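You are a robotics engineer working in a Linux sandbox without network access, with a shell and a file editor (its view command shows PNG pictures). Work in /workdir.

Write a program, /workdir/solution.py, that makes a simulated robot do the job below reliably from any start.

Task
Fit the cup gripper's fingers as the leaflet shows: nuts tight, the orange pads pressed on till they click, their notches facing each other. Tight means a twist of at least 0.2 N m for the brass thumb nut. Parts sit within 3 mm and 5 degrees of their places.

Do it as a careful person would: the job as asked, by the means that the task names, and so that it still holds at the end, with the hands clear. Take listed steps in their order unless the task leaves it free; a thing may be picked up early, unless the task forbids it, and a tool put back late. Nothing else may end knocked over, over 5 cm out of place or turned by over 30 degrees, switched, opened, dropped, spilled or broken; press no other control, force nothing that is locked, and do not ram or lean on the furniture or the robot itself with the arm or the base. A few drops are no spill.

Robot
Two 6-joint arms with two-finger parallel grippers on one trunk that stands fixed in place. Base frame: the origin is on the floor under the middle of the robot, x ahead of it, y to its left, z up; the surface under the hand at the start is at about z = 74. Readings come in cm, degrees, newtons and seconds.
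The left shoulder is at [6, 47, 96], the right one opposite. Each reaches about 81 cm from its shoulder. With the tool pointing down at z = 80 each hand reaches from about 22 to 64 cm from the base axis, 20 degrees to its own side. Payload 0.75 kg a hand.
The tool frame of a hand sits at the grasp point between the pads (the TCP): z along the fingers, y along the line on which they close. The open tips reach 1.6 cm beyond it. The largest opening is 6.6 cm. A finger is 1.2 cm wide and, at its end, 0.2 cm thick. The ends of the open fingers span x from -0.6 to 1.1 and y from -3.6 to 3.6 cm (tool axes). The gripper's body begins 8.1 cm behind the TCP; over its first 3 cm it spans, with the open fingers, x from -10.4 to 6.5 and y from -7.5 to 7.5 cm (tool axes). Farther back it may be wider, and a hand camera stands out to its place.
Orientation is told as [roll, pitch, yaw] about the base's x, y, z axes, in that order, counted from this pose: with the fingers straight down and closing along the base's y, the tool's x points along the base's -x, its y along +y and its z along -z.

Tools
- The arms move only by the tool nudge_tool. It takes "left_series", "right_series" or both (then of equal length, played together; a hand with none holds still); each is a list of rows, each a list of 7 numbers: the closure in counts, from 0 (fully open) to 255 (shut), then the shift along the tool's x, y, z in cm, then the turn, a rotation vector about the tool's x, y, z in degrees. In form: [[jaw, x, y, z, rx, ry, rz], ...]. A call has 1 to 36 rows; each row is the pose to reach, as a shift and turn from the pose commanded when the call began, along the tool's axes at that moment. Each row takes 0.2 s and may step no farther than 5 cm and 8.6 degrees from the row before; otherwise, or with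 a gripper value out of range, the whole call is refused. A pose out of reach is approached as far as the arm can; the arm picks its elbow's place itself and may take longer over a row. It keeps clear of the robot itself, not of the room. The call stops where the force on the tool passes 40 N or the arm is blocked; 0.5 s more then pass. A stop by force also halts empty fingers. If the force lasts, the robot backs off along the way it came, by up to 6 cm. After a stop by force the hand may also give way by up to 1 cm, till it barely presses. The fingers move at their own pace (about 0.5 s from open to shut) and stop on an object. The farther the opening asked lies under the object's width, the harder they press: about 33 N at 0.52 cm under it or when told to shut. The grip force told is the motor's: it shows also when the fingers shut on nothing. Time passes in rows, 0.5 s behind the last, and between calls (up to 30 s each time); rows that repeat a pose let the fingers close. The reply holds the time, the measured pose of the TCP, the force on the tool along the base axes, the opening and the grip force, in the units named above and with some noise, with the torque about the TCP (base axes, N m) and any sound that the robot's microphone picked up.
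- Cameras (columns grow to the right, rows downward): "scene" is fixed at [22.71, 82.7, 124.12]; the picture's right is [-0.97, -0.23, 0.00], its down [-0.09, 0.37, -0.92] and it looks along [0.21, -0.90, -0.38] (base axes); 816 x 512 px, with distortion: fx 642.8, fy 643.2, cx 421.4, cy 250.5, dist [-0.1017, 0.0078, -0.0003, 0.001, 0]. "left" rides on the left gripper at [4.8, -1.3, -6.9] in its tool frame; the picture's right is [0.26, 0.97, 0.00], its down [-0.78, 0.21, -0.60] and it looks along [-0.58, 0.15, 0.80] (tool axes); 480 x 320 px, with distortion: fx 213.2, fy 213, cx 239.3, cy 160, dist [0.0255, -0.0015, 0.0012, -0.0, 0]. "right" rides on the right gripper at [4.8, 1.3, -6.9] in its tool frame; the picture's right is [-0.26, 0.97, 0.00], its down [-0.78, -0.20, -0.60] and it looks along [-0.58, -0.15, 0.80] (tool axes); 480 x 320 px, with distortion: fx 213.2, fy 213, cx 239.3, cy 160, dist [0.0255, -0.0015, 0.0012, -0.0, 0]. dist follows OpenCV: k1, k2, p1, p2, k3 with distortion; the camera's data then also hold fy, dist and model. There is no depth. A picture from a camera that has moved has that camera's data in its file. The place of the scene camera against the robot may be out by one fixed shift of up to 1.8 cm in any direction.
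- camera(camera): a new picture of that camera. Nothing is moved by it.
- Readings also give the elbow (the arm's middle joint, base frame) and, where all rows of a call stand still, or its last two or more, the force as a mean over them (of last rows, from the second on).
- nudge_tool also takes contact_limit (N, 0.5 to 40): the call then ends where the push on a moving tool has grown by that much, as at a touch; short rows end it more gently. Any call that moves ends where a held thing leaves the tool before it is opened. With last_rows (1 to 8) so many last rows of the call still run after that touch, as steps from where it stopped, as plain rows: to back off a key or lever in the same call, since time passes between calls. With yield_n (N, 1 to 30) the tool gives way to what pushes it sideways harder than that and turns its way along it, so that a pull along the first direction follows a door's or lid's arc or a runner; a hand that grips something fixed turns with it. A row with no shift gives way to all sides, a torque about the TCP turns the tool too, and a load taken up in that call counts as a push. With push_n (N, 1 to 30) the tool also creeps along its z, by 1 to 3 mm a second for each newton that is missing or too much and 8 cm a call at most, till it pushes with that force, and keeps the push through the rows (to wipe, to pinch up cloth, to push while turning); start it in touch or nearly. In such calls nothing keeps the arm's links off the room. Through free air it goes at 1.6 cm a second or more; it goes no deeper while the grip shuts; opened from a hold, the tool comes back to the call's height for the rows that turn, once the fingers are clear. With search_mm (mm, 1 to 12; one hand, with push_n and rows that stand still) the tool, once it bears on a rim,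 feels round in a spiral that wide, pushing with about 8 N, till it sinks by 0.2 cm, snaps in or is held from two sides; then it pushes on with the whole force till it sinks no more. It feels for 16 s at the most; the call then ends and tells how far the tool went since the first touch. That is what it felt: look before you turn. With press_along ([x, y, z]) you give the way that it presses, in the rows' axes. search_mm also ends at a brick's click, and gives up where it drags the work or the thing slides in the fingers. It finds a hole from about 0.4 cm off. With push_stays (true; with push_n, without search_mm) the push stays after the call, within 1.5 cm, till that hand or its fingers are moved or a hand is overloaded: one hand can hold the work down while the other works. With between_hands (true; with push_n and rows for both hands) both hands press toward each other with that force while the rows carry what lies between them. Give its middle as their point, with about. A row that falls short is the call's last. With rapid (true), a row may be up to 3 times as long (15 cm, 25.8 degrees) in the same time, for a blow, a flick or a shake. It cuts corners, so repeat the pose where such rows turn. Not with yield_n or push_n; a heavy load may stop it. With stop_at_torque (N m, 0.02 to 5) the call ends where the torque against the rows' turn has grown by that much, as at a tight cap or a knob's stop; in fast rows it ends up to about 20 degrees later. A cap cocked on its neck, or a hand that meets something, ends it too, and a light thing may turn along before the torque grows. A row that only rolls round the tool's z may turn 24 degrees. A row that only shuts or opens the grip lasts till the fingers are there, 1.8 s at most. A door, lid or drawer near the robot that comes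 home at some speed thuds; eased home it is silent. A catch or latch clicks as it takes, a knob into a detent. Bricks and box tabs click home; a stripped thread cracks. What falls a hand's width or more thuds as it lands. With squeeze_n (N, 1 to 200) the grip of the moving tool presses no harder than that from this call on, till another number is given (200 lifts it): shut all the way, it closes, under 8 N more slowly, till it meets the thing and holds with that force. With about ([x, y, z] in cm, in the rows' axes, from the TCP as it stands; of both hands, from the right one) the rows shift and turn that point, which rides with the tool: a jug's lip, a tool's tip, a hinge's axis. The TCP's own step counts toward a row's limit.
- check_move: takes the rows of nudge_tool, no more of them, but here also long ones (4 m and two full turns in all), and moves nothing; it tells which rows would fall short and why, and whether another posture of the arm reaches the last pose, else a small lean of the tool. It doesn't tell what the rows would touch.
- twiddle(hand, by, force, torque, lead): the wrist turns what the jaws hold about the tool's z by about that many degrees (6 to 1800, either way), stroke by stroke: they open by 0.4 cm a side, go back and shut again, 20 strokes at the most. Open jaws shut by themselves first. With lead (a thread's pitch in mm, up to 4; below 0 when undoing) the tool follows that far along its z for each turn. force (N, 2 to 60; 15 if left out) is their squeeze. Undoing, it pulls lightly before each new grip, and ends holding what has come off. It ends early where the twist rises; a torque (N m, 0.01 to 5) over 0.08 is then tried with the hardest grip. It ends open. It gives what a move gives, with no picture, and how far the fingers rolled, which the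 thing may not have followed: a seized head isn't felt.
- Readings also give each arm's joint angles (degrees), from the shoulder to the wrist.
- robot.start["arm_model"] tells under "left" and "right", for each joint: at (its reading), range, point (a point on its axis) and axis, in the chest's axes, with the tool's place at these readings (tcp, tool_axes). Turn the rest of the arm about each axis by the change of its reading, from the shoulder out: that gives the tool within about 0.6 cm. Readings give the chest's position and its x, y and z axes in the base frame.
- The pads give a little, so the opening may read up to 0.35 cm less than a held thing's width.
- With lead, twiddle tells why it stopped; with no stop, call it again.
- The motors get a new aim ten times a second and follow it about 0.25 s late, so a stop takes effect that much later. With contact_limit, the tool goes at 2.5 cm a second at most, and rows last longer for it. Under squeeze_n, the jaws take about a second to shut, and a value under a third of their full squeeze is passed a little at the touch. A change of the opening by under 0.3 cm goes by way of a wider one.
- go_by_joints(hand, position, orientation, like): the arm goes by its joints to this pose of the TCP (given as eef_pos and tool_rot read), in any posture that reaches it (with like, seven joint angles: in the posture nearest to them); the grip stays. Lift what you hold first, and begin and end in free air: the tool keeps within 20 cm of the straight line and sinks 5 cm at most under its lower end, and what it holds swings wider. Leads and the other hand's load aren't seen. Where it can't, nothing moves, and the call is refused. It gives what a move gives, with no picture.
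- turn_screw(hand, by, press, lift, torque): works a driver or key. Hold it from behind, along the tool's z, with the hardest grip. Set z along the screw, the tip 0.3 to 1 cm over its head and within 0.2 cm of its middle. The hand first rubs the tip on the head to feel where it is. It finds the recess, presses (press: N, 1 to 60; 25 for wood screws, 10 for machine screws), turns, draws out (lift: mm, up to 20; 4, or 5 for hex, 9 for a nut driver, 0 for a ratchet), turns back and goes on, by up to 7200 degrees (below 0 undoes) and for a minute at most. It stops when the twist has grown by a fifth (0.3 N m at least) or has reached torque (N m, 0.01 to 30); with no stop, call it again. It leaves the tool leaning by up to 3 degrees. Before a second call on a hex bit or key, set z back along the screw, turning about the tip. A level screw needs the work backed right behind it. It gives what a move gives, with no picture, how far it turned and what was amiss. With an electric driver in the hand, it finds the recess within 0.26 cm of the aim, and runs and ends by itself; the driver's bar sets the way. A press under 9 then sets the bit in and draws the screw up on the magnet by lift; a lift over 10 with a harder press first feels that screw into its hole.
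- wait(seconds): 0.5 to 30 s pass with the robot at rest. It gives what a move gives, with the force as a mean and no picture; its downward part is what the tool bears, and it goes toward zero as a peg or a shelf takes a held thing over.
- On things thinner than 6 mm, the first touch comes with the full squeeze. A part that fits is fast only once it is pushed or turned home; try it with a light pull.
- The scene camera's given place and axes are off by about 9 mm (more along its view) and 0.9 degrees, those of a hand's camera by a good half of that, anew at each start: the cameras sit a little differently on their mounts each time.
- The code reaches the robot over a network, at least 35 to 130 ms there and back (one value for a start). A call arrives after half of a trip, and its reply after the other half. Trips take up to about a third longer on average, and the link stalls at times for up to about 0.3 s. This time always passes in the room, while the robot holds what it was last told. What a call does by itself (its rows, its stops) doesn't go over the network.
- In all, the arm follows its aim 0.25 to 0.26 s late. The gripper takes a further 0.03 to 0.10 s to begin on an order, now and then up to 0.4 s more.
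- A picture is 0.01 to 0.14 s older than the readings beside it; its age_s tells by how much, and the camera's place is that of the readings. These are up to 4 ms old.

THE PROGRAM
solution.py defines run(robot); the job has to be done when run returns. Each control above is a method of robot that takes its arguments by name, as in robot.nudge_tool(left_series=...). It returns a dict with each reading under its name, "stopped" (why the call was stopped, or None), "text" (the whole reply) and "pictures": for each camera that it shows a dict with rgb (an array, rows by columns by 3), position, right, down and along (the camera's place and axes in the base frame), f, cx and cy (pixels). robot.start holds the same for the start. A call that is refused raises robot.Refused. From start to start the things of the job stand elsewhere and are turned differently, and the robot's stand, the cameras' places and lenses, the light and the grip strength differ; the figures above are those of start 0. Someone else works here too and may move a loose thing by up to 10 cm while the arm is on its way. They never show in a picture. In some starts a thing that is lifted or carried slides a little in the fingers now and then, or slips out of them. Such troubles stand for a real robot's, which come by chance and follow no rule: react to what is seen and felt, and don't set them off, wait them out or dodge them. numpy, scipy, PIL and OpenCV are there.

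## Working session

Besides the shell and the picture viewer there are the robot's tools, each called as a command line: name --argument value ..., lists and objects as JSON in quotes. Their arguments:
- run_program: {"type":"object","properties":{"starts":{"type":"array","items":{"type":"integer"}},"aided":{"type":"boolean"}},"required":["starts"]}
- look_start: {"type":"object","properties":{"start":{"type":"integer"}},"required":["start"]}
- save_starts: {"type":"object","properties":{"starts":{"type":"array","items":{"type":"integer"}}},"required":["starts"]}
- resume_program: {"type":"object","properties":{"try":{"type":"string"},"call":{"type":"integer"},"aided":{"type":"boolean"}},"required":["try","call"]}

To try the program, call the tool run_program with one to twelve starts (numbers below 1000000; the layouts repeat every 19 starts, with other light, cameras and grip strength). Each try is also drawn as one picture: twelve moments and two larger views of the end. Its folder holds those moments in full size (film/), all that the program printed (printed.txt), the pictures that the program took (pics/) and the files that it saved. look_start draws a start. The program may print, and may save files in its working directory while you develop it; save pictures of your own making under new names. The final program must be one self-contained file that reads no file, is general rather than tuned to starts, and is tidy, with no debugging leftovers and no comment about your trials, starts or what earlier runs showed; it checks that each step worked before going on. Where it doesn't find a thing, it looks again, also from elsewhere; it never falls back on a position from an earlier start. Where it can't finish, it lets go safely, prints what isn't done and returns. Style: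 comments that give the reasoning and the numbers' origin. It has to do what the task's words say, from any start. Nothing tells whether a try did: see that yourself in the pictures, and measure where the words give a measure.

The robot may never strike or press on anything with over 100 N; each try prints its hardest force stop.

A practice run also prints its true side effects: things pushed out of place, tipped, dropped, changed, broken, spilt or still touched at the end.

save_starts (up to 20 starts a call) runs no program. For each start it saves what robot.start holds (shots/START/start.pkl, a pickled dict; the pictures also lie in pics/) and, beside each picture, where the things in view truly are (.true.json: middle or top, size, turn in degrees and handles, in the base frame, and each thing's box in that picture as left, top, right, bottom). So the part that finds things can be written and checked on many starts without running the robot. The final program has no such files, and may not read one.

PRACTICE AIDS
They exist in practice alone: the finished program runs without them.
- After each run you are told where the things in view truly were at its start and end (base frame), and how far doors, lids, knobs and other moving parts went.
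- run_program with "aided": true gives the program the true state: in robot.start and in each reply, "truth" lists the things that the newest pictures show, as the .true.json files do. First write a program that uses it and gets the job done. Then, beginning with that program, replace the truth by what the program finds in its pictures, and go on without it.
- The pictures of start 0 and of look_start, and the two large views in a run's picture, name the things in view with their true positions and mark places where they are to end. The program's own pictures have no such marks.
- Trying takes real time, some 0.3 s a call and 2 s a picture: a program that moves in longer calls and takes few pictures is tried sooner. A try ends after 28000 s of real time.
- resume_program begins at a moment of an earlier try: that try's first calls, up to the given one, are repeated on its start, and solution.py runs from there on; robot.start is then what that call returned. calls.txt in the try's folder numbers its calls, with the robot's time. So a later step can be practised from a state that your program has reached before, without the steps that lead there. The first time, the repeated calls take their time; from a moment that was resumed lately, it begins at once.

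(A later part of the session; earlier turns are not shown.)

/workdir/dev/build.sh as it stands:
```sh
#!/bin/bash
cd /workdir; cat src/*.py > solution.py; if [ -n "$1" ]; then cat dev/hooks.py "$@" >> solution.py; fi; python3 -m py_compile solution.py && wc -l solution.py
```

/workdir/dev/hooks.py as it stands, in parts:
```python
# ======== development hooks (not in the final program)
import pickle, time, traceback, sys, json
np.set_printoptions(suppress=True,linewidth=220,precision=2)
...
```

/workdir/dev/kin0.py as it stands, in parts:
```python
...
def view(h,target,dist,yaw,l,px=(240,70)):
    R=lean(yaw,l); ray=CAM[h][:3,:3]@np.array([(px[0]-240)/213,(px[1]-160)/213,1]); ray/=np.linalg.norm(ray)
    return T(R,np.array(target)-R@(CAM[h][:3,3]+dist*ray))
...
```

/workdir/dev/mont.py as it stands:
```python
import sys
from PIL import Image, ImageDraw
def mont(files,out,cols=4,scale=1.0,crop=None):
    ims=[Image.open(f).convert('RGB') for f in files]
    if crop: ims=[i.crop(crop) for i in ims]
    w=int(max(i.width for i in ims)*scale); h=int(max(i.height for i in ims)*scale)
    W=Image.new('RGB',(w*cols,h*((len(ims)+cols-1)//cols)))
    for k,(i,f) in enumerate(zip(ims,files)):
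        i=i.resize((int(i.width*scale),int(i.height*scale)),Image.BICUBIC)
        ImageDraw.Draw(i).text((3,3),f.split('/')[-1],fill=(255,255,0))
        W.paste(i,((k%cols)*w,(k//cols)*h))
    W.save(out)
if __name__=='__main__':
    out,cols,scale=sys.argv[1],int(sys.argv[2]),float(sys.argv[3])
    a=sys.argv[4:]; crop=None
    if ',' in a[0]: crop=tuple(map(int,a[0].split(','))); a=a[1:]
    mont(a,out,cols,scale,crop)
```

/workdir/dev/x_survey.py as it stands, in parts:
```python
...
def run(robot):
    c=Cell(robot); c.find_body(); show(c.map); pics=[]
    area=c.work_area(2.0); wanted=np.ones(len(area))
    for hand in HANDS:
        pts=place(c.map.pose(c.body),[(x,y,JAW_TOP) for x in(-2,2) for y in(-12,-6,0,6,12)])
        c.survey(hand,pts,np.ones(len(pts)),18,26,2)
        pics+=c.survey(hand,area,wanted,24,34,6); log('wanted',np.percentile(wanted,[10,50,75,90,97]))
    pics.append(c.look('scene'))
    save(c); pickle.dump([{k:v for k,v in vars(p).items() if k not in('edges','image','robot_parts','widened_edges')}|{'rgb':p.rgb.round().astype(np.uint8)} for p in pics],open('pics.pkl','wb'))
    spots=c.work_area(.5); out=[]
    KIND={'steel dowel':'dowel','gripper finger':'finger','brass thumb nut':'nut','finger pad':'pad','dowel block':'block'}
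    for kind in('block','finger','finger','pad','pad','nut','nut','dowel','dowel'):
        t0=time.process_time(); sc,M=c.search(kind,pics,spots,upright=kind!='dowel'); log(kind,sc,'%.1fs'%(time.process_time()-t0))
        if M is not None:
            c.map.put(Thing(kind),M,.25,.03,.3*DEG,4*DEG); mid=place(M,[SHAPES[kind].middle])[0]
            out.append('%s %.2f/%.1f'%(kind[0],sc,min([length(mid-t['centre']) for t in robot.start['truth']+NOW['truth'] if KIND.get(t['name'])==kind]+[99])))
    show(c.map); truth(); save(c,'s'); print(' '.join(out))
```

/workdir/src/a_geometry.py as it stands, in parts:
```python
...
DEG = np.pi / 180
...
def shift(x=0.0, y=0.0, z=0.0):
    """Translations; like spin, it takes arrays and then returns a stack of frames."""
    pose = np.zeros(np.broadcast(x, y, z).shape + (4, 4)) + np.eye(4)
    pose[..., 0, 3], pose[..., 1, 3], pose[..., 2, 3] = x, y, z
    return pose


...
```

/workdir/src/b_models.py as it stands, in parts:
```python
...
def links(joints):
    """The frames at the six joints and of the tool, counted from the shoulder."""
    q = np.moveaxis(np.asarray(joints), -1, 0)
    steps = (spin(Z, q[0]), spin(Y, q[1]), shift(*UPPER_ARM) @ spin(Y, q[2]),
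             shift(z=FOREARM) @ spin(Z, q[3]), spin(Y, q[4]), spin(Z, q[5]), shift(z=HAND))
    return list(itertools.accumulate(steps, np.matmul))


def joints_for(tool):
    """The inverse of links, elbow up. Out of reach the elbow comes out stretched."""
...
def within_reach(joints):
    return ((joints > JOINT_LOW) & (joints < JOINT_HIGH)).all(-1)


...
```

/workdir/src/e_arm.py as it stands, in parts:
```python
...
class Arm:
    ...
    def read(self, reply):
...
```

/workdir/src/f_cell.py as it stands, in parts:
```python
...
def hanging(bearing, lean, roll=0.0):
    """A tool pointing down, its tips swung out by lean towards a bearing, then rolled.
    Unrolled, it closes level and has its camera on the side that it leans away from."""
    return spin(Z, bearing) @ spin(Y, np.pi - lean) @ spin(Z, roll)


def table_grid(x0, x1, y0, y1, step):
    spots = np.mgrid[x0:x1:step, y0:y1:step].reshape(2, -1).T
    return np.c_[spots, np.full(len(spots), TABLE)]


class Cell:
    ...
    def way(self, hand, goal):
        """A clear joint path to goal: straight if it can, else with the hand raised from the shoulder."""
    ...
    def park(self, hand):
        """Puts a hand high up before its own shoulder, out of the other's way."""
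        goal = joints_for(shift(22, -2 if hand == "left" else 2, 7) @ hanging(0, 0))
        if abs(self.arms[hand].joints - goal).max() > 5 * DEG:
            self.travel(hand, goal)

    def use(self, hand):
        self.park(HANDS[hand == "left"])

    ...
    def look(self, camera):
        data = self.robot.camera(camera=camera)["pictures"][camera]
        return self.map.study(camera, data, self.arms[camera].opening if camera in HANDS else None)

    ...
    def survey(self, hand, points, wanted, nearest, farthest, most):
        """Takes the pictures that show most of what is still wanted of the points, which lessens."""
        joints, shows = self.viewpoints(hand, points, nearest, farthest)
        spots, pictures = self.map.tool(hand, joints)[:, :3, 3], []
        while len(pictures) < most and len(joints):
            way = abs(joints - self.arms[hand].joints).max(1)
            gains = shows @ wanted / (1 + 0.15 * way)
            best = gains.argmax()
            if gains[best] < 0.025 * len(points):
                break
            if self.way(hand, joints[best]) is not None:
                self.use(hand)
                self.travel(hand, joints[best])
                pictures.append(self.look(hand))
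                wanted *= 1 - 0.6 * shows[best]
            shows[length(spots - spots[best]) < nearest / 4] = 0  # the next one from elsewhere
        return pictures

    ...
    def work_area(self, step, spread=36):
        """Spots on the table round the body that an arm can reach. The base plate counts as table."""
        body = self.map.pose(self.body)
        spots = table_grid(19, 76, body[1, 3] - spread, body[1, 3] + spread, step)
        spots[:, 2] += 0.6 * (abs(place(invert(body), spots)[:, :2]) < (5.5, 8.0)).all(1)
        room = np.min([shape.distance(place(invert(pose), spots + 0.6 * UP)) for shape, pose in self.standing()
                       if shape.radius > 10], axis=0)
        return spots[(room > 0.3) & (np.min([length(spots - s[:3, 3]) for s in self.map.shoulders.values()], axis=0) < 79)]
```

```bash
cd /workdir && cut -c1-200 runs/008_start7/log.txt | grep -v TRUE; ls runs/008_start7; grep -E "dowel|real" runs/008_start[02]/log.txt | grep -v TRUE
```

```text
[0 0]   pic scene 
[0 0]   pic left bo:139/0.87/17.1/2.0
[0 0]   pic right bo:102/0.77/17.2/1.7
[0 0]     body  [55.29  2.85 80.65] [   0.     0.  -179.7] 
[0 0]     leaflet  [78.59  4.69 87.4 ] [ 0.   0.  -2.8] 
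[1 5]    nudge r 9  [27.77, -44.91, 103.0] F [2.6, 0.4, 1.5] M [0.06, -0.04, -0.03] w 6.63 0.0
[2 7]    nudge l 6  [51.29, 13.66, 95.03] F [-0.2, 0.4, 1.4] M [-0.01, 0.08, 0.02] w 6.6 0.0
[3 7]   pic left bo:471/0.78/4.2/3.0 le:110/0.95/4.3/1.1
[4 8]    nudge l 4  [48.26, 2.88, 97.72] F [-5.2, 4.7, -0.6] M [0.01, -0.04, 0.05] w 6.6 0.1
[5 8]   pic left bo:473/0.78/1.4/1.6 le:132/0.99/0.5/0.8
[6 11]    nudge l 10  [21.25, -1.11, 90.95] F [-1.5, 5.9, -0.9] M [-0.08, 0.01, -0.09] w 6.6 0.1
[7 11]   pic left bo:200/0.74/1.2/1.0
[8 15]    nudge l 13  [22.31, 37.34, 90.27] F [1.1, -2.3, 0.7] M [0.05, -0.04, 0.02] w 6.6 0.1
[9 15]   pic left ja:124/0.79/0.1/0.3 bo:61/0.72/1.1/1.9 le:30/1.00/0.5/0.8
[10 17]    nudge l 6  [32.25, 26.09, 92.86] F [-2.7, 2.5, -1.6] M [0.06, -0.02, -0.06] w 6.6 0.1
[11 17]   pic left bo:219/0.77/0.6/1.4 le:19/1.00/0.5/2.1
[12 20]    nudge l 10  [52.29, 46.47, 93.0] F [-6.5, -0.6, -1.1] M [0.03, -0.01, 0.08] w 6.6 0.0
[13 20]   pic left bo:203/0.89/1.0/1.7 le:29/0.93/0.3/0.8
[14 24]    nudge l 18  [34.9, -4.14, 96.02] F [-3.1, 7.7, -0.8] M [0.04, 0.03, 0.04] w 6.6 0.1
[15 24]   pic left bo:219/0.76/1.1/1.9
[16 28]    nudge l 16  [60.88, 28.58, 92.1] F [0.3, -0.4, 1.6] M [0.05, 0.03, -0.03] w 6.6 0.1
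[17 28]   pic left bo:360/0.76/0.7/1.3 le:95/1.00/0.6/0.6
[17 28] wanted [0.03 0.11 0.18 0.3  0.47]
[18 32]    nudge l 17  [28.21, 44.93, 102.91] F [3.6, -1.6, 0.7] M [-0.05, -0.04, -0.03] w 6.6 0.1
[19 35]    nudge r 13  [54.22, -16.92, 99.5] F [-7.3, -3.8, -2.2] M [-0.09, 0.02, 0.07] w 6.63 0.0
[20 35]   pic right bo:317/0.86/3.8/3.1 le:135/0.99/0.8/1.0
[21 37]    nudge r 4  [52.63, -5.5, 95.87] F [-8.2, -5.4, -2.6] M [-0.09, 0.02, -0.06] w 6.63 0.0
[22 37]   pic right bo:572/0.85/1.6/1.0 le:96/0.96/0.4/1.1
[23 40]    nudge r 10  [48.19, -33.57, 95.24] F [6.2, 2.7, 1.2] M [0.04, 0.04, -0.09] w 6.63 0.1
[24 40]   pic right bo:293/0.85/1.0/1.8 le:26/0.85/0.3/0.4
[25 43]    nudge r 11  [58.77, -27.81, 92.89] F [-7.1, -0.7, 0.3] M [-0.01, 0.04, -0.01] w 6.63 0.1
[26 43]   pic right bo:171/0.85/0.8/1.4 le:52/1.00/0.5/0.7
[26 43] wanted [0.01 0.04 0.09 0.16 0.32]
[27 43]   pic scene bo:487/0.74/0.2/0.3 le:228/0.95/0.5/2.4
[27 43] block 0.5984083359379474 3.6s
[27 43] finger 0.43015419305186414 2.7s
[27 43] finger 0.3714001052258796 2.7s
[27 43] pad 0.5275092405188545 1.2s
[27 43] pad 0.5041263803624709 1.0s
[27 43] nut 0.3720914435970039 0.6s
[27 43] nut 0.37934922506062424 0.6s
[27 43] dowel 0.3399699279597434 3.8s
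[27 43] dowel 0.37199049101292897 3.6s
[27 43]     body  [55.38  3.28 80.65] [   0.     0.  -179.5] 
[27 43]     leaflet  [78.4   5.48 87.52] [-0.   0.1 -2.3] 
[27 43]     block  [51.32 24.35 75.1 ] [0.  0.  0.5] 
[27 43]     finger  [44.81  3.58 78.  ] [ 0.   0.  86.1] 
[27 43]     finger  [64.74  7.69 78.  ] [ 0.   0.  91.5] 
[27 43]     pad  [61.02 17.98 75.5 ] [   0.     0.  -166.4] 
[27 43]     pad  [ 32.83 -19.11  75.5 ] [0.  0.  1.4] 
[27 43]     nut  [47.56 -8.6  74.8 ] [0. 0. 0.] 
[27 43]     nut  [39.23 -9.24 74.8 ] [0. 0. 0.] 
[27 43]     dowel  [50.1   4.72 75.18] [-90.7  90.    0. ] 
[27 43]     dowel  [28.42  1.61 74.58] [88.9 90.   0. ] 
[27 43] real 62 s cpu 24 s
calls.txt
film
film.png
fit_000_left.jpg
fit_000_right.jpg
fit_000_scene.jpg
fit_003_left.jpg
fit_005_left.jpg
fit_007_left.jpg
fit_009_left.jpg
fit_011_left.jpg
fit_013_left.jpg
fit_015_left.jpg
fit_017_left.jpg
fit_020_right.jpg
fit_022_right.jpg
fit_024_right.jpg
fit_026_right.jpg
fit_027_scene.jpg
log.txt
pics
pics.pkl
printed.txt
rec.pkl
solution.py
state_027.pkl
state_027s.pkl
runs/008_start0/log.txt:[29 41] dowel 0.40446558955435363 3.8s
runs/008_start0/log.txt:[29 41] dowel 0.388632055319954 3.7s
runs/008_start0/log.txt:[29 41]     dowel  [45.42 -1.52 75.18] [-91.1  90.    0. ] 
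runs/008_start0/log.txt:[29 41]     dowel  [28.18 16.32 76.2 ] [0. 0. 0.] 
runs/008_start0/log.txt:[29 41] real 65 s cpu 26 s
runs/008_start2/log.txt:[29 38] dowel 0.46893738855774314 3.6s
runs/008_start2/log.txt:[29 38] dowel 0.47247969852072746 3.7s
runs/008_start2/log.txt:[29 38]     dowel  [37.56  6.47 74.58] [-173.8   90.     0. ] 
runs/008_start2/log.txt:[29 38]     dowel  [40.3  -2.41 75.18] [90. 90.  0.] 
runs/008_start2/log.txt:[29 38] real 58 s cpu 24 s
```

```bash
cd /workdir && python3 dev/mont.py /tmp/p.png 3 0.62 runs/008_start7/fit_*.jpg
```

```text
(no output)
```

View /tmp/p.png

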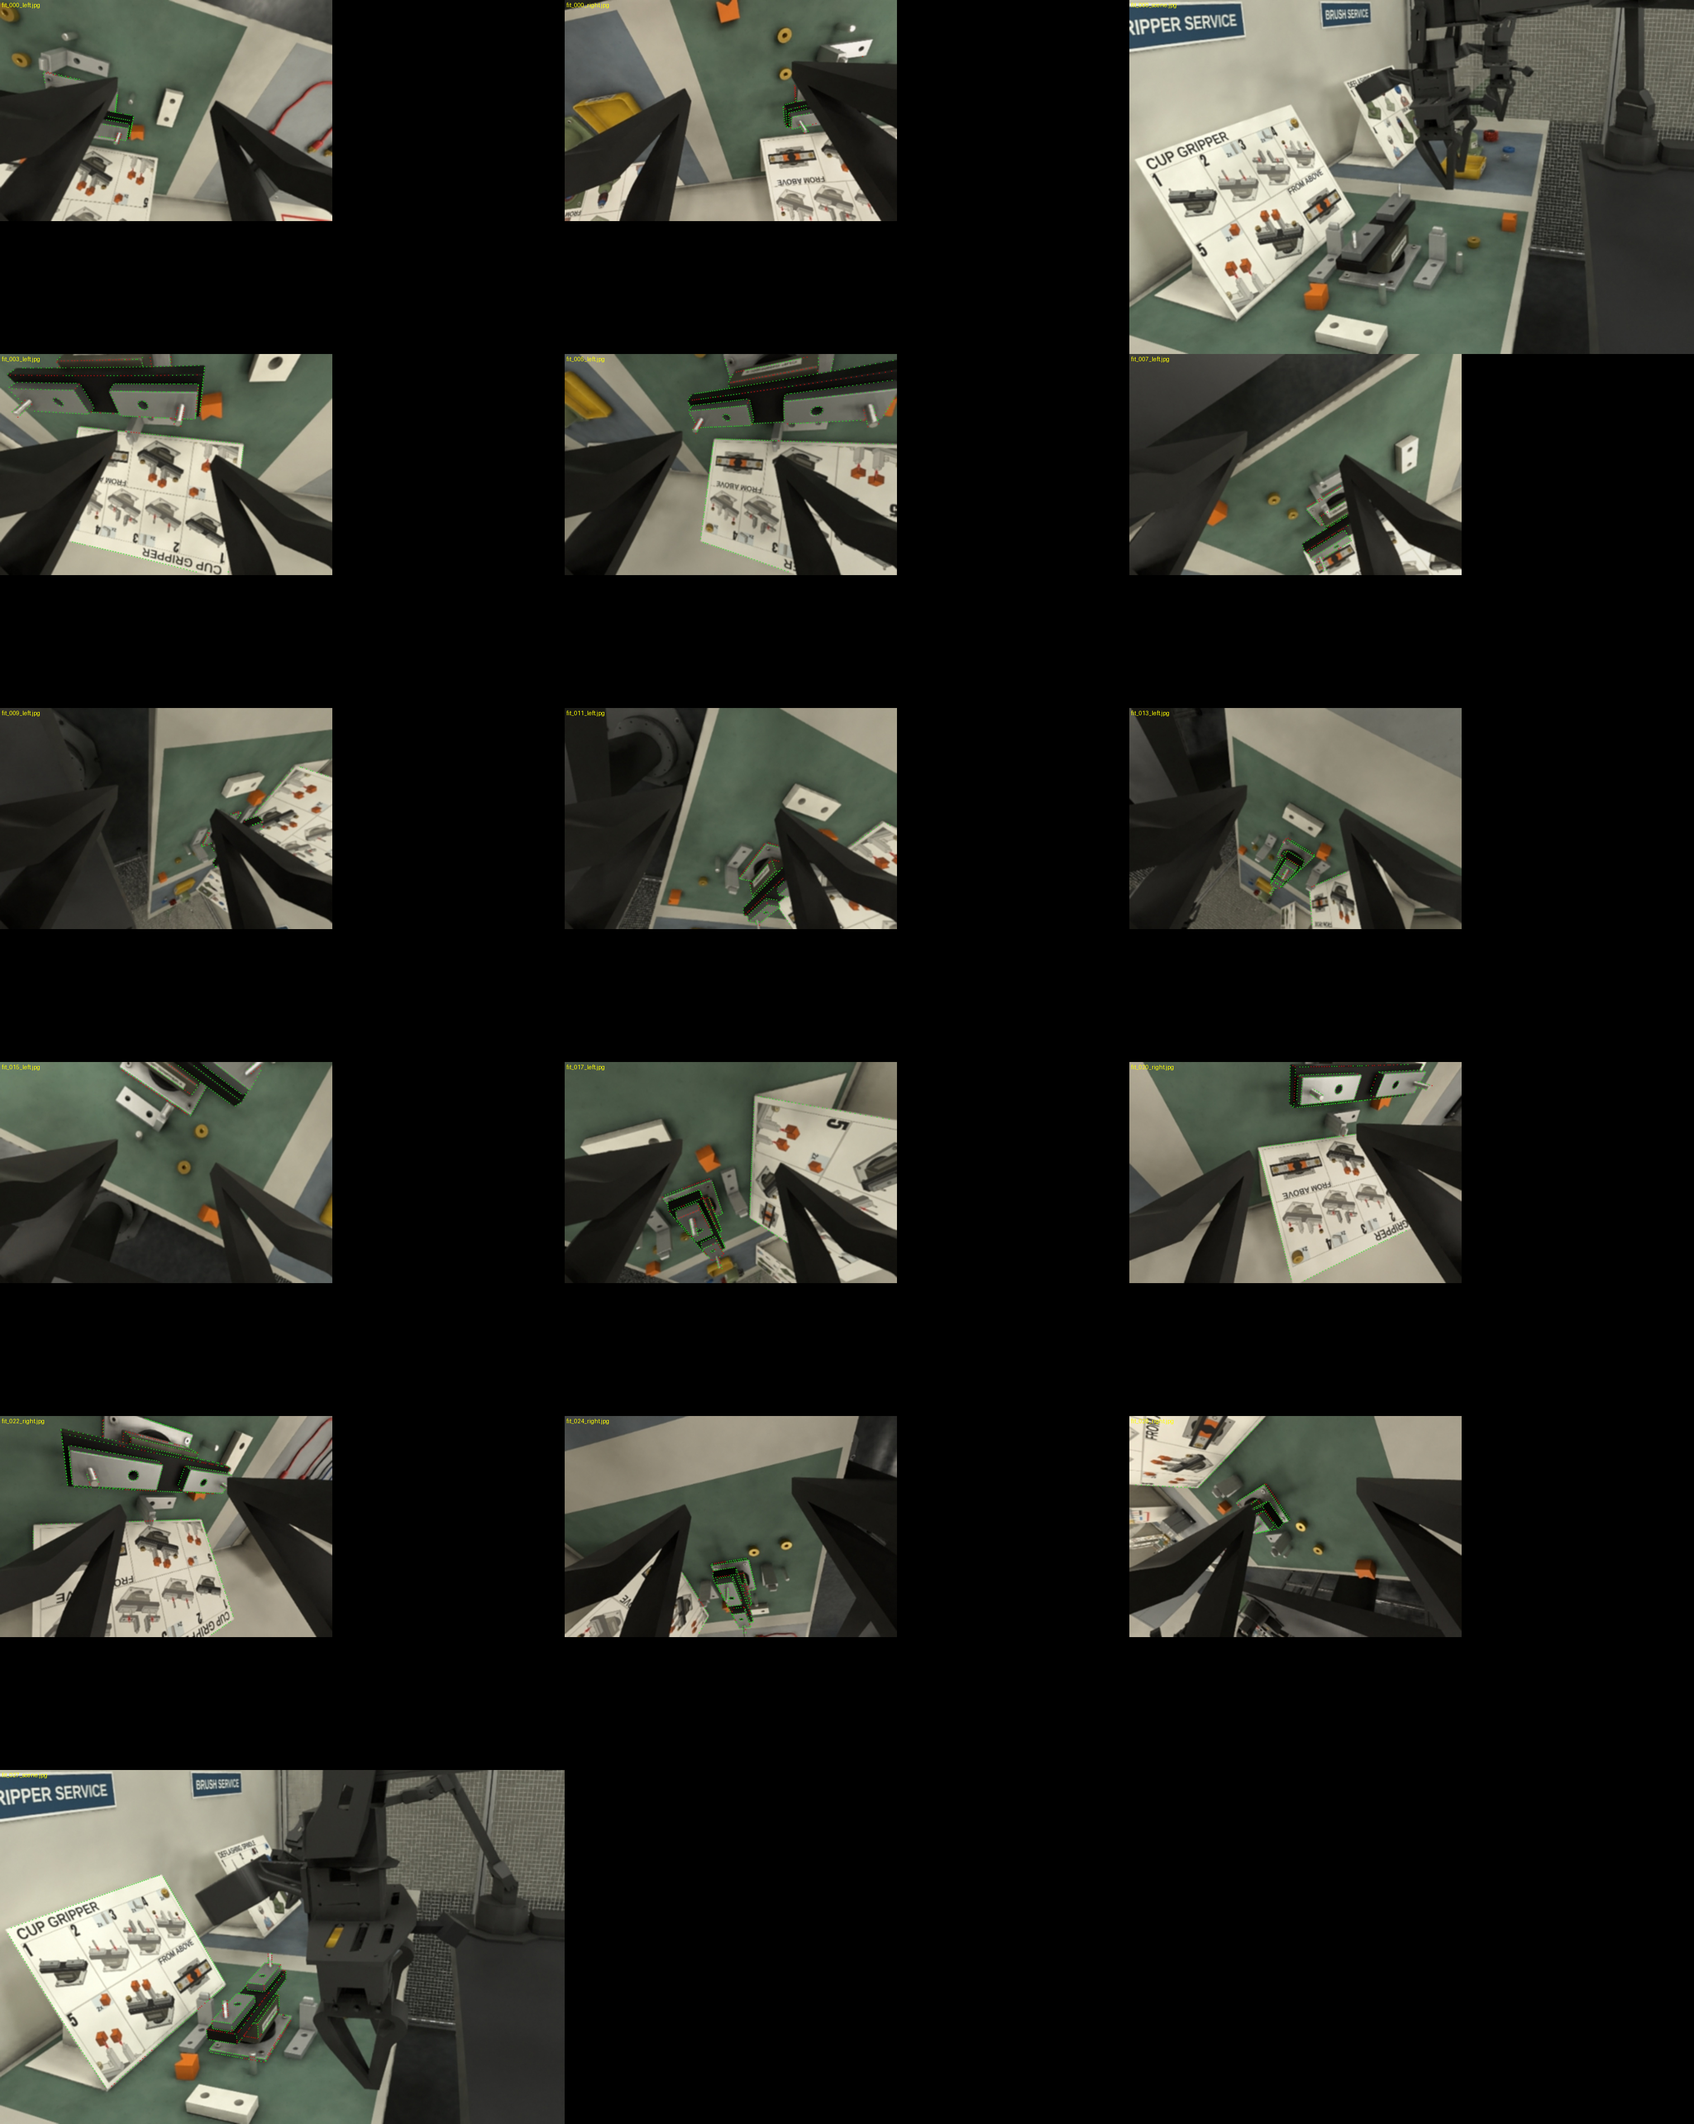

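```bash
cd /workdir && python3 - <<'E'
exec(open('dev/lib.py').read())
for x,z,l in[(22,7,0),(22,20,0),(24,20,15),(26,20,25),(28,21,30),(20,18,10)]:
    q=joints_for(shift(x,0,z)@hanging(0,l*DEG)); print(x,z,l,q/DEG,within_reach(q),links(q)[2][:3,3])
E
python3 - <<'E'
p='/workdir/src/f_cell.py'; s=open(p).read()
s=s.replace('''"""Puts a hand high up before its own shoulder, out of the other's way."""
        goal = joints_for(shift(22, -2 if hand == "left" else 2, 7) @ hanging(0, 0))''','''"""Puts a hand high up before its own shoulder, out of the other's way and the scene camera's view."""
        goal = joints_for(shift(28, 0, 21) @ hanging(0, 30 * DEG))''')
s=s.replace("spots = table_grid(19, 76, body[1, 3] - spread, body[1, 3] + spread, step)","spots = table_grid(body[0, 3] - 30, body[0, 3] + 22, body[1, 3] - spread, body[1, 3] + spread, step)")
s=s.replace("gains[best] < 0.025 * len(points)","gains[best] < 0.02 * len(points)")
open(p,'w').write(s)
p='/workdir/dev/x_survey.py'; s=open(p).read()
s=s.replace("    pics.append(c.look('scene'))","    c.park('right'); pics.append(c.look('scene'))").replace("c.work_area(2.0); wanted","c.work_area(2.0); c.use('left'); wanted")
s=s.replace("for kind in('block','finger','finger','pad','pad','nut','nut','dowel','dowel')","for kind in()")
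open(p,'w').write(s)
p='/workdir/dev/hooks.py'; s=open(p).read()
s=s.replace("import pickle, time, traceback, sys, json","import pickle, time, traceback, sys, json, warnings\nwarnings.filterwarnings('ignore','Gimbal')")
open(p,'w').write(s)
E
dev/build.sh dev/x_survey.py
```

```text
22 7 0 [  0.   -26.18 121.11   0.    85.07   0.  ] True [-7.89  0.   29.55]
22 20 0 [  0.   -23.07  93.52   0.   109.55   0.  ] True [-6.27  0.   29.94]
24 20 15 [  0.   -29.11  99.27   0.    94.85   0.  ] True [-9.39  0.   29.11]
26 20 25 [  0.   -32.1  103.59   0.    83.51   0.  ] True [-10.89   0.    28.58]
28 21 30 [  0.   -31.17 102.62   0.    78.55   0.  ] True [-10.43   0.    28.75]
20 18 10 [  0.   -34.18 105.71   0.    98.47   0.  ] True [-11.92   0.    28.17]
1165 solution.py
```

run_program --starts '[0,1,2,3,4,5,6,7,8,9]'

```text
start 0: the program ran to its end; ended at 45 s after 30 calls; force stops 0; side effects: none; picture: runs/009_start0/film.png
truly, at the start (base frame, cm): steel dowel middle [56.5, 24.5, 76.2], turned 107.0 degrees; gripper finger middle [35.0, 27.6, 78.0], turned 105.0 degrees; steel dowel middle [28.2, 16.4, 76.2], turned -146.0 degrees; gripper finger middle [31.1, -4.3, 78.0], turned 0.0 degrees; brass thumb nut middle [41.1, -18.3, 74.8], turned 63.0 degrees; finger pad middle [41.5, 10.9, 75.5], turned -42.0 degrees; brass thumb nut middle [49.0, -19.9, 74.8], turned 39.0 degrees; finger pad middle [60.4, 6.0, 75.5], turned 147.0 degrees; dowel block middle [46.8, 19.5, 75.1], turned -90.0 degrees
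truly, at the end (base frame, cm): steel dowel middle [56.5, 24.5, 76.2], turned 107.0 degrees; gripper finger middle [35.0, 27.6, 78.0], turned 105.0 degrees; steel dowel middle [28.2, 16.4, 76.2], turned -146.0 degrees; gripper finger middle [31.1, -4.3, 78.0], turned 0.0 degrees; brass thumb nut middle [41.1, -18.3, 74.8], turned 63.0 degrees; finger pad middle [41.5, 10.9, 75.5], turned -42.0 degrees; brass thumb nut middle [49.0, -19.9, 74.8], turned 39.0 degrees; finger pad middle [60.4, 6.0, 75.5], turned 147.0 degrees

start 1: the program ran to its end; ended at 52 s after 30 calls; force stops 0; side effects: none; picture: runs/009_start1/film.png
truly, at the start (base frame, cm): steel dowel middle [42.4, -2.5, 76.2], turned -83.0 degrees; gripper finger middle [34.4, -1.5, 78.0], turned -86.0 degrees; steel dowel middle [32.6, 32.9, 76.2], turned 15.0 degrees; gripper finger middle [54.6, -3.7, 78.0], turned 2.0 degrees; brass thumb nut middle [54.9, 21.1, 74.8], turned -117.0 degrees; finger pad middle [43.3, -19.6, 75.5], turned -100.0 degrees; brass thumb nut middle [36.9, 28.3, 74.8], turned 177.0 degrees; finger pad middle [27.6, 3.0, 75.5], turned 29.0 degrees; dowel block middle [41.8, 34.5, 75.1], turned -90.0 degrees
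truly, at the end (base frame, cm): steel dowel middle [42.4, -2.5, 76.2], turned -83.0 degrees; gripper finger middle [34.4, -1.5, 78.0], turned -86.0 degrees; steel dowel middle [32.6, 32.9, 76.2], turned 15.0 degrees; gripper finger middle [54.6, -3.7, 78.0], turned 2.0 degrees; brass thumb nut middle [54.9, 21.1, 74.8], turned -117.0 degrees; finger pad middle [43.3, -19.6, 75.5], turned -100.0 degrees; brass thumb nut middle [36.9, 28.3, 74.8], turned 177.0 degrees; finger pad middle [27.6, 3.0, 75.5], turned 29.0 degrees; scrap tray middle [41.3, -43.0, 75.6], turned -90.0 degrees; dowel block middle [41.8, 34.5, 75.1], turned -90.0 degrees

start 2: the program ran to its end; ended at 47 s after 31 calls; force stops 0; side effects: none; picture: runs/009_start2/film.png
truly, at the start (base frame, cm): steel dowel middle [36.4, -5.5, 76.2], turned 74.0 degrees; gripper finger middle [31.0, -27.3, 78.0], turned -179.0 degrees; steel dowel middle [37.6, 6.4, 74.6], turned -96.0 degrees; gripper finger middle [50.2, -20.3, 78.0], turned -49.0 degrees; brass thumb nut middle [30.7, -4.7, 74.8], turned 110.0 degrees; finger pad middle [38.2, -15.9, 75.5], turned -131.0 degrees; brass thumb nut middle [23.7, -6.7, 74.8], turned 66.0 degrees; finger pad middle [32.2, 15.2, 75.5], turned 101.0 degrees; dowel block middle [41.8, 19.5, 75.1], turned -90.0 degrees; leaflet middle [69.0, -9.2, 87.3], turned -89.0 degrees
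truly, at the end (base frame, cm): steel dowel middle [36.4, -5.5, 76.2], turned 74.0 degrees; gripper finger middle [31.0, -27.3, 78.0], turned -179.0 degrees; steel dowel middle [37.6, 6.4, 74.6], turned -96.0 degrees; gripper finger middle [50.2, -20.3, 78.0], turned -49.0 degrees; brass thumb nut middle [30.7, -4.7, 74.8], turned 110.0 degrees; finger pad middle [38.2, -15.9, 75.5], turned -131.0 degrees; brass thumb nut middle [23.7, -6.7, 74.8], turned 66.0 degrees; finger pad middle [32.2, 15.2, 75.5], turned 101.0 degrees; red coupler middle [44.4, 51.5, 74.9], turned 0.0 degrees; scrap tray middle [41.3, -58.0, 75.6], turned -90.0 degrees

start 3: the program ran to its end; ended at 48 s after 33 calls; force stops 0; side effects: none; picture: runs/009_start3/film.png
truly, at the start (base frame, cm): steel dowel middle [43.5, -15.0, 76.2], turned -140.0 degrees; gripper finger middle [45.8, -33.4, 78.0], turned -29.0 degrees; steel dowel middle [59.6, 26.3, 76.2], turned -134.0 degrees; gripper finger middle [35.6, -20.2, 78.0], turned 1.0 degrees; brass thumb nut middle [34.5, -11.7, 74.8], turned 47.0 degrees; finger pad middle [36.2, 4.7, 75.5], turned -119.0 degrees; brass thumb nut middle [27.6, -12.0, 74.8], turned -100.0 degrees; finger pad middle [39.0, 10.9, 75.5], turned 139.0 degrees; dowel block middle [46.8, 19.5, 75.1], turned -90.0 degrees
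truly, at the end (base frame, cm): steel dowel middle [43.5, -15.0, 76.2], turned -140.0 degrees; gripper finger middle [45.8, -33.4, 78.0], turned -29.0 degrees; steel dowel middle [59.6, 26.3, 76.2], turned -134.0 degrees; gripper finger middle [35.6, -20.2, 78.0], turned 1.0 degrees; brass thumb nut middle [34.5, -11.7, 74.8], turned 47.0 degrees; finger pad middle [36.2, 4.7, 75.5], turned -119.0 degrees; brass thumb nut middle [27.6, -12.0, 74.8], turned -100.0 degrees; finger pad middle [39.0, 10.9, 75.5], turned 139.0 degrees

start 4: the program ran to its end; ended at 47 s after 31 calls; force stops 0; side effects: none; picture: runs/009_start4/film.png
truly, at the start (base frame, cm): steel dowel middle [26.7, 33.2, 76.2], turned -95.0 degrees; gripper finger middle [39.3, -11.8, 78.0], turned -129.0 degrees; steel dowel middle [61.7, 24.0, 76.2], turned 64.0 degrees; gripper finger middle [40.2, -24.6, 78.0], turned 155.0 degrees; brass thumb nut middle [58.8, -17.9, 74.8], turned 161.0 degrees; finger pad middle [58.2, -4.0, 75.5], turned -124.0 degrees; brass thumb nut middle [34.9, 7.3, 74.8], turned 176.0 degrees; finger pad middle [35.9, 2.5, 75.5], turned -93.0 degrees; dowel block middle [46.8, 29.5, 75.1], turned -90.0 degrees; leaflet middle [75.0, -2.4, 87.3], turned -83.0 degrees; red coupler middle [49.4, 61.5, 74.9], turned 0.0 degrees
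truly, at the end (base frame, cm): steel dowel middle [26.7, 33.2, 76.2], turned -95.0 degrees; gripper finger middle [39.3, -11.8, 78.0], turned -129.0 degrees; steel dowel middle [61.7, 24.0, 76.2], turned 64.0 degrees; gripper finger middle [40.2, -24.6, 78.0], turned 155.0 degrees; brass thumb nut middle [58.8, -17.9, 74.8], turned 161.0 degrees; finger pad middle [58.2, -4.0, 75.5], turned -124.0 degrees; brass thumb nut middle [34.9, 7.3, 74.8], turned 176.0 degrees; finger pad middle [35.9, 2.5, 75.5], turned -93.0 degrees; scrap tray middle [46.3, -48.0, 75.6], turned -90.0 degrees

start 5: the program ran to its end; ended at 54 s after 33 calls; force stops 0; side effects: none; picture: runs/009_start5/film.png
truly, at the start (base frame, cm): steel dowel middle [42.5, 0.7, 76.2], turned -48.0 degrees; gripper finger middle [44.7, -19.5, 78.0], turned -85.0 degrees; steel dowel middle [41.9, 4.0, 76.2], turned -118.0 degrees; gripper finger middle [60.8, -28.0, 78.0], turned -91.0 degrees; brass thumb nut middle [55.7, -31.3, 74.8], turned -13.0 degrees; finger pad middle [54.1, -39.4, 75.5], turned -71.0 degrees; brass thumb nut middle [43.0, -5.9, 74.8], turned 170.0 degrees; finger pad middle [47.8, 1.5, 75.5], turned -89.0 degrees; dowel block middle [51.8, 9.5, 75.1], turned -90.0 degrees
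truly, at the end (base frame, cm): steel dowel middle [42.5, 0.7, 76.2], turned -48.0 degrees; gripper finger middle [44.7, -19.5, 78.0], turned -85.0 degrees; steel dowel middle [41.9, 4.0, 76.2], turned -118.0 degrees; gripper finger middle [60.8, -28.0, 78.0], turned -91.0 degrees; brass thumb nut middle [55.7, -31.3, 74.8], turned -13.0 degrees; finger pad middle [54.1, -39.4, 75.5], turned -71.0 degrees; brass thumb nut middle [43.0, -5.9, 74.8], turned 170.0 degrees; finger pad middle [47.8, 1.5, 75.5], turned -89.0 degrees

start 6: the program ran to its end; ended at 45 s after 30 calls; force stops 0; side effects: none; picture: runs/009_start6/film.png
truly, at the start (base frame, cm): steel dowel middle [41.2, 20.1, 76.2], turned -120.0 degrees; gripper finger middle [36.8, -19.1, 78.0], turned -118.0 degrees; steel dowel middle [62.2, 30.9, 76.2], turned 44.0 degrees; gripper finger middle [39.4, 11.5, 78.0], turned -38.0 degrees; brass thumb nut middle [55.8, 17.9, 74.8], turned 15.0 degrees; finger pad middle [44.8, -6.2, 75.5], turned -113.0 degrees; brass thumb nut middle [48.8, -28.0, 74.8], turned 163.0 degrees; finger pad middle [41.5, 32.3, 75.5], turned -45.0 degrees; dowel block middle [51.8, 24.5, 75.1], turned -90.0 degrees
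truly, at the end (base frame, cm): steel dowel middle [41.2, 20.1, 76.2], turned -120.0 degrees; gripper finger middle [36.8, -19.1, 78.0], turned -118.0 degrees; steel dowel middle [62.2, 30.9, 76.2], turned 44.0 degrees; gripper finger middle [39.4, 11.5, 78.0], turned -38.0 degrees; brass thumb nut middle [55.8, 17.9, 74.8], turned 15.0 degrees; finger pad middle [44.8, -6.2, 75.5], turned -113.0 degrees; brass thumb nut middle [48.8, -28.0, 74.8], turned 163.0 degrees; finger pad middle [41.5, 32.3, 75.5], turned -45.0 degrees

start 7: the program ran to its end; ended at 48 s after 32 calls; force stops 0; side effects: none; picture: runs/009_start7/film.png
truly, at the start (base frame, cm): steel dowel middle [50.6, 14.7, 76.2], turned 152.0 degrees; gripper finger middle [64.9, 7.4, 78.0], turned 91.0 degrees; steel dowel middle [40.3, 1.8, 76.2], turned -86.0 degrees; gripper finger middle [45.3, 3.7, 78.0], turned 86.0 degrees; brass thumb nut middle [39.6, -8.9, 74.8], turned 178.0 degrees; finger pad middle [33.4, -19.0, 75.5], turned 2.0 degrees; brass thumb nut middle [47.9, -8.5, 74.8], turned -122.0 degrees; finger pad middle [61.4, 17.9, 75.5], turned -168.0 degrees; dowel block middle [51.8, 24.5, 75.1], turned -90.0 degrees; scrap tray middle [51.3, -53.0, 75.6], turned -90.0 degrees
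truly, at the end (base frame, cm): steel dowel middle [50.6, 14.7, 76.2], turned 152.0 degrees; gripper finger middle [64.9, 7.4, 78.0], turned 91.0 degrees; steel dowel middle [40.3, 1.8, 76.2], turned -86.0 degrees; gripper finger middle [45.3, 3.7, 78.0], turned 86.0 degrees; brass thumb nut middle [39.6, -8.9, 74.8], turned 178.0 degrees; finger pad middle [33.4, -19.0, 75.5], turned 2.0 degrees; brass thumb nut middle [47.9, -8.5, 74.8], turned -122.0 degrees; finger pad middle [61.4, 17.9, 75.5], turned -168.0 degrees

start 8: the program ran to its end; ended at 47 s after 30 calls; force stops 0; side effects: none; picture: runs/009_start8/film.png
truly, at the start (base frame, cm): steel dowel middle [42.3, -7.4, 76.2], turned 0.0 degrees; gripper finger middle [35.9, 19.6, 78.0], turned -61.0 degrees; steel dowel middle [66.4, 24.1, 76.2], turned 160.0 degrees; gripper finger middle [44.1, 7.2, 78.0], turned -101.0 degrees; brass thumb nut middle [48.4, -27.6, 74.8], turned 136.0 degrees; finger pad middle [54.8, -18.8, 75.5], turned -37.0 degrees; brass thumb nut middle [51.6, -12.4, 74.8], turned -158.0 degrees; finger pad middle [37.7, 2.9, 75.5], turned 109.0 degrees; dowel block middle [51.8, 24.5, 75.1], turned -90.0 degrees
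truly, at the end (base frame, cm): steel dowel middle [42.3, -7.4, 76.2], turned 0.0 degrees; gripper finger middle [35.9, 19.6, 78.0], turned -61.0 degrees; steel dowel middle [66.4, 24.1, 76.2], turned 160.0 degrees; gripper finger middle [44.1, 7.2, 78.0], turned -101.0 degrees; brass thumb nut middle [48.4, -27.6, 74.8], turned 136.0 degrees; finger pad middle [54.8, -18.8, 75.5], turned -37.0 degrees; brass thumb nut middle [51.6, -12.4, 74.8], turned -158.0 degrees; finger pad middle [37.7, 2.9, 75.5], turned 109.0 degrees

start 9: the program ran to its end; ended at 41 s after 24 calls; force stops 0; side effects: none; picture: runs/009_start9/film.png
truly, at the start (base frame, cm): steel dowel middle [37.8, -11.3, 76.2], turned -139.0 degrees; gripper finger middle [62.0, -16.0, 78.0], turned -22.0 degrees; steel dowel middle [37.0, 26.6, 76.2], turned -7.0 degrees; gripper finger middle [30.3, -0.7, 78.0], turned -54.0 degrees; brass thumb nut middle [41.8, -10.1, 74.8], turned 13.0 degrees; finger pad middle [34.8, -32.5, 75.5], turned 172.0 degrees; brass thumb nut middle [41.6, -22.6, 74.8], turned 156.0 degrees; finger pad middle [29.9, 10.5, 75.5], turned -163.0 degrees; dowel block middle [46.8, 19.5, 75.1], turned -90.0 degrees; leaflet middle [66.9, 10.3, 87.3], turned -89.0 degrees
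truly, at the end (base frame, cm): steel dowel middle [37.8, -11.3, 76.2], turned -139.0 degrees; gripper finger middle [62.0, -16.0, 78.0], turned -22.0 degrees; steel dowel middle [37.0, 26.6, 76.2], turned -7.0 degrees; gripper finger middle [30.3, -0.7, 78.0], turned -54.0 degrees; brass thumb nut middle [41.8, -10.1, 74.8], turned 13.0 degrees; finger pad middle [34.8, -32.5, 75.5], turned 172.0 degrees; brass thumb nut middle [41.6, -22.6, 74.8], turned 156.0 degrees; finger pad middle [29.9, 10.5, 75.5], turned -163.0 degrees
```

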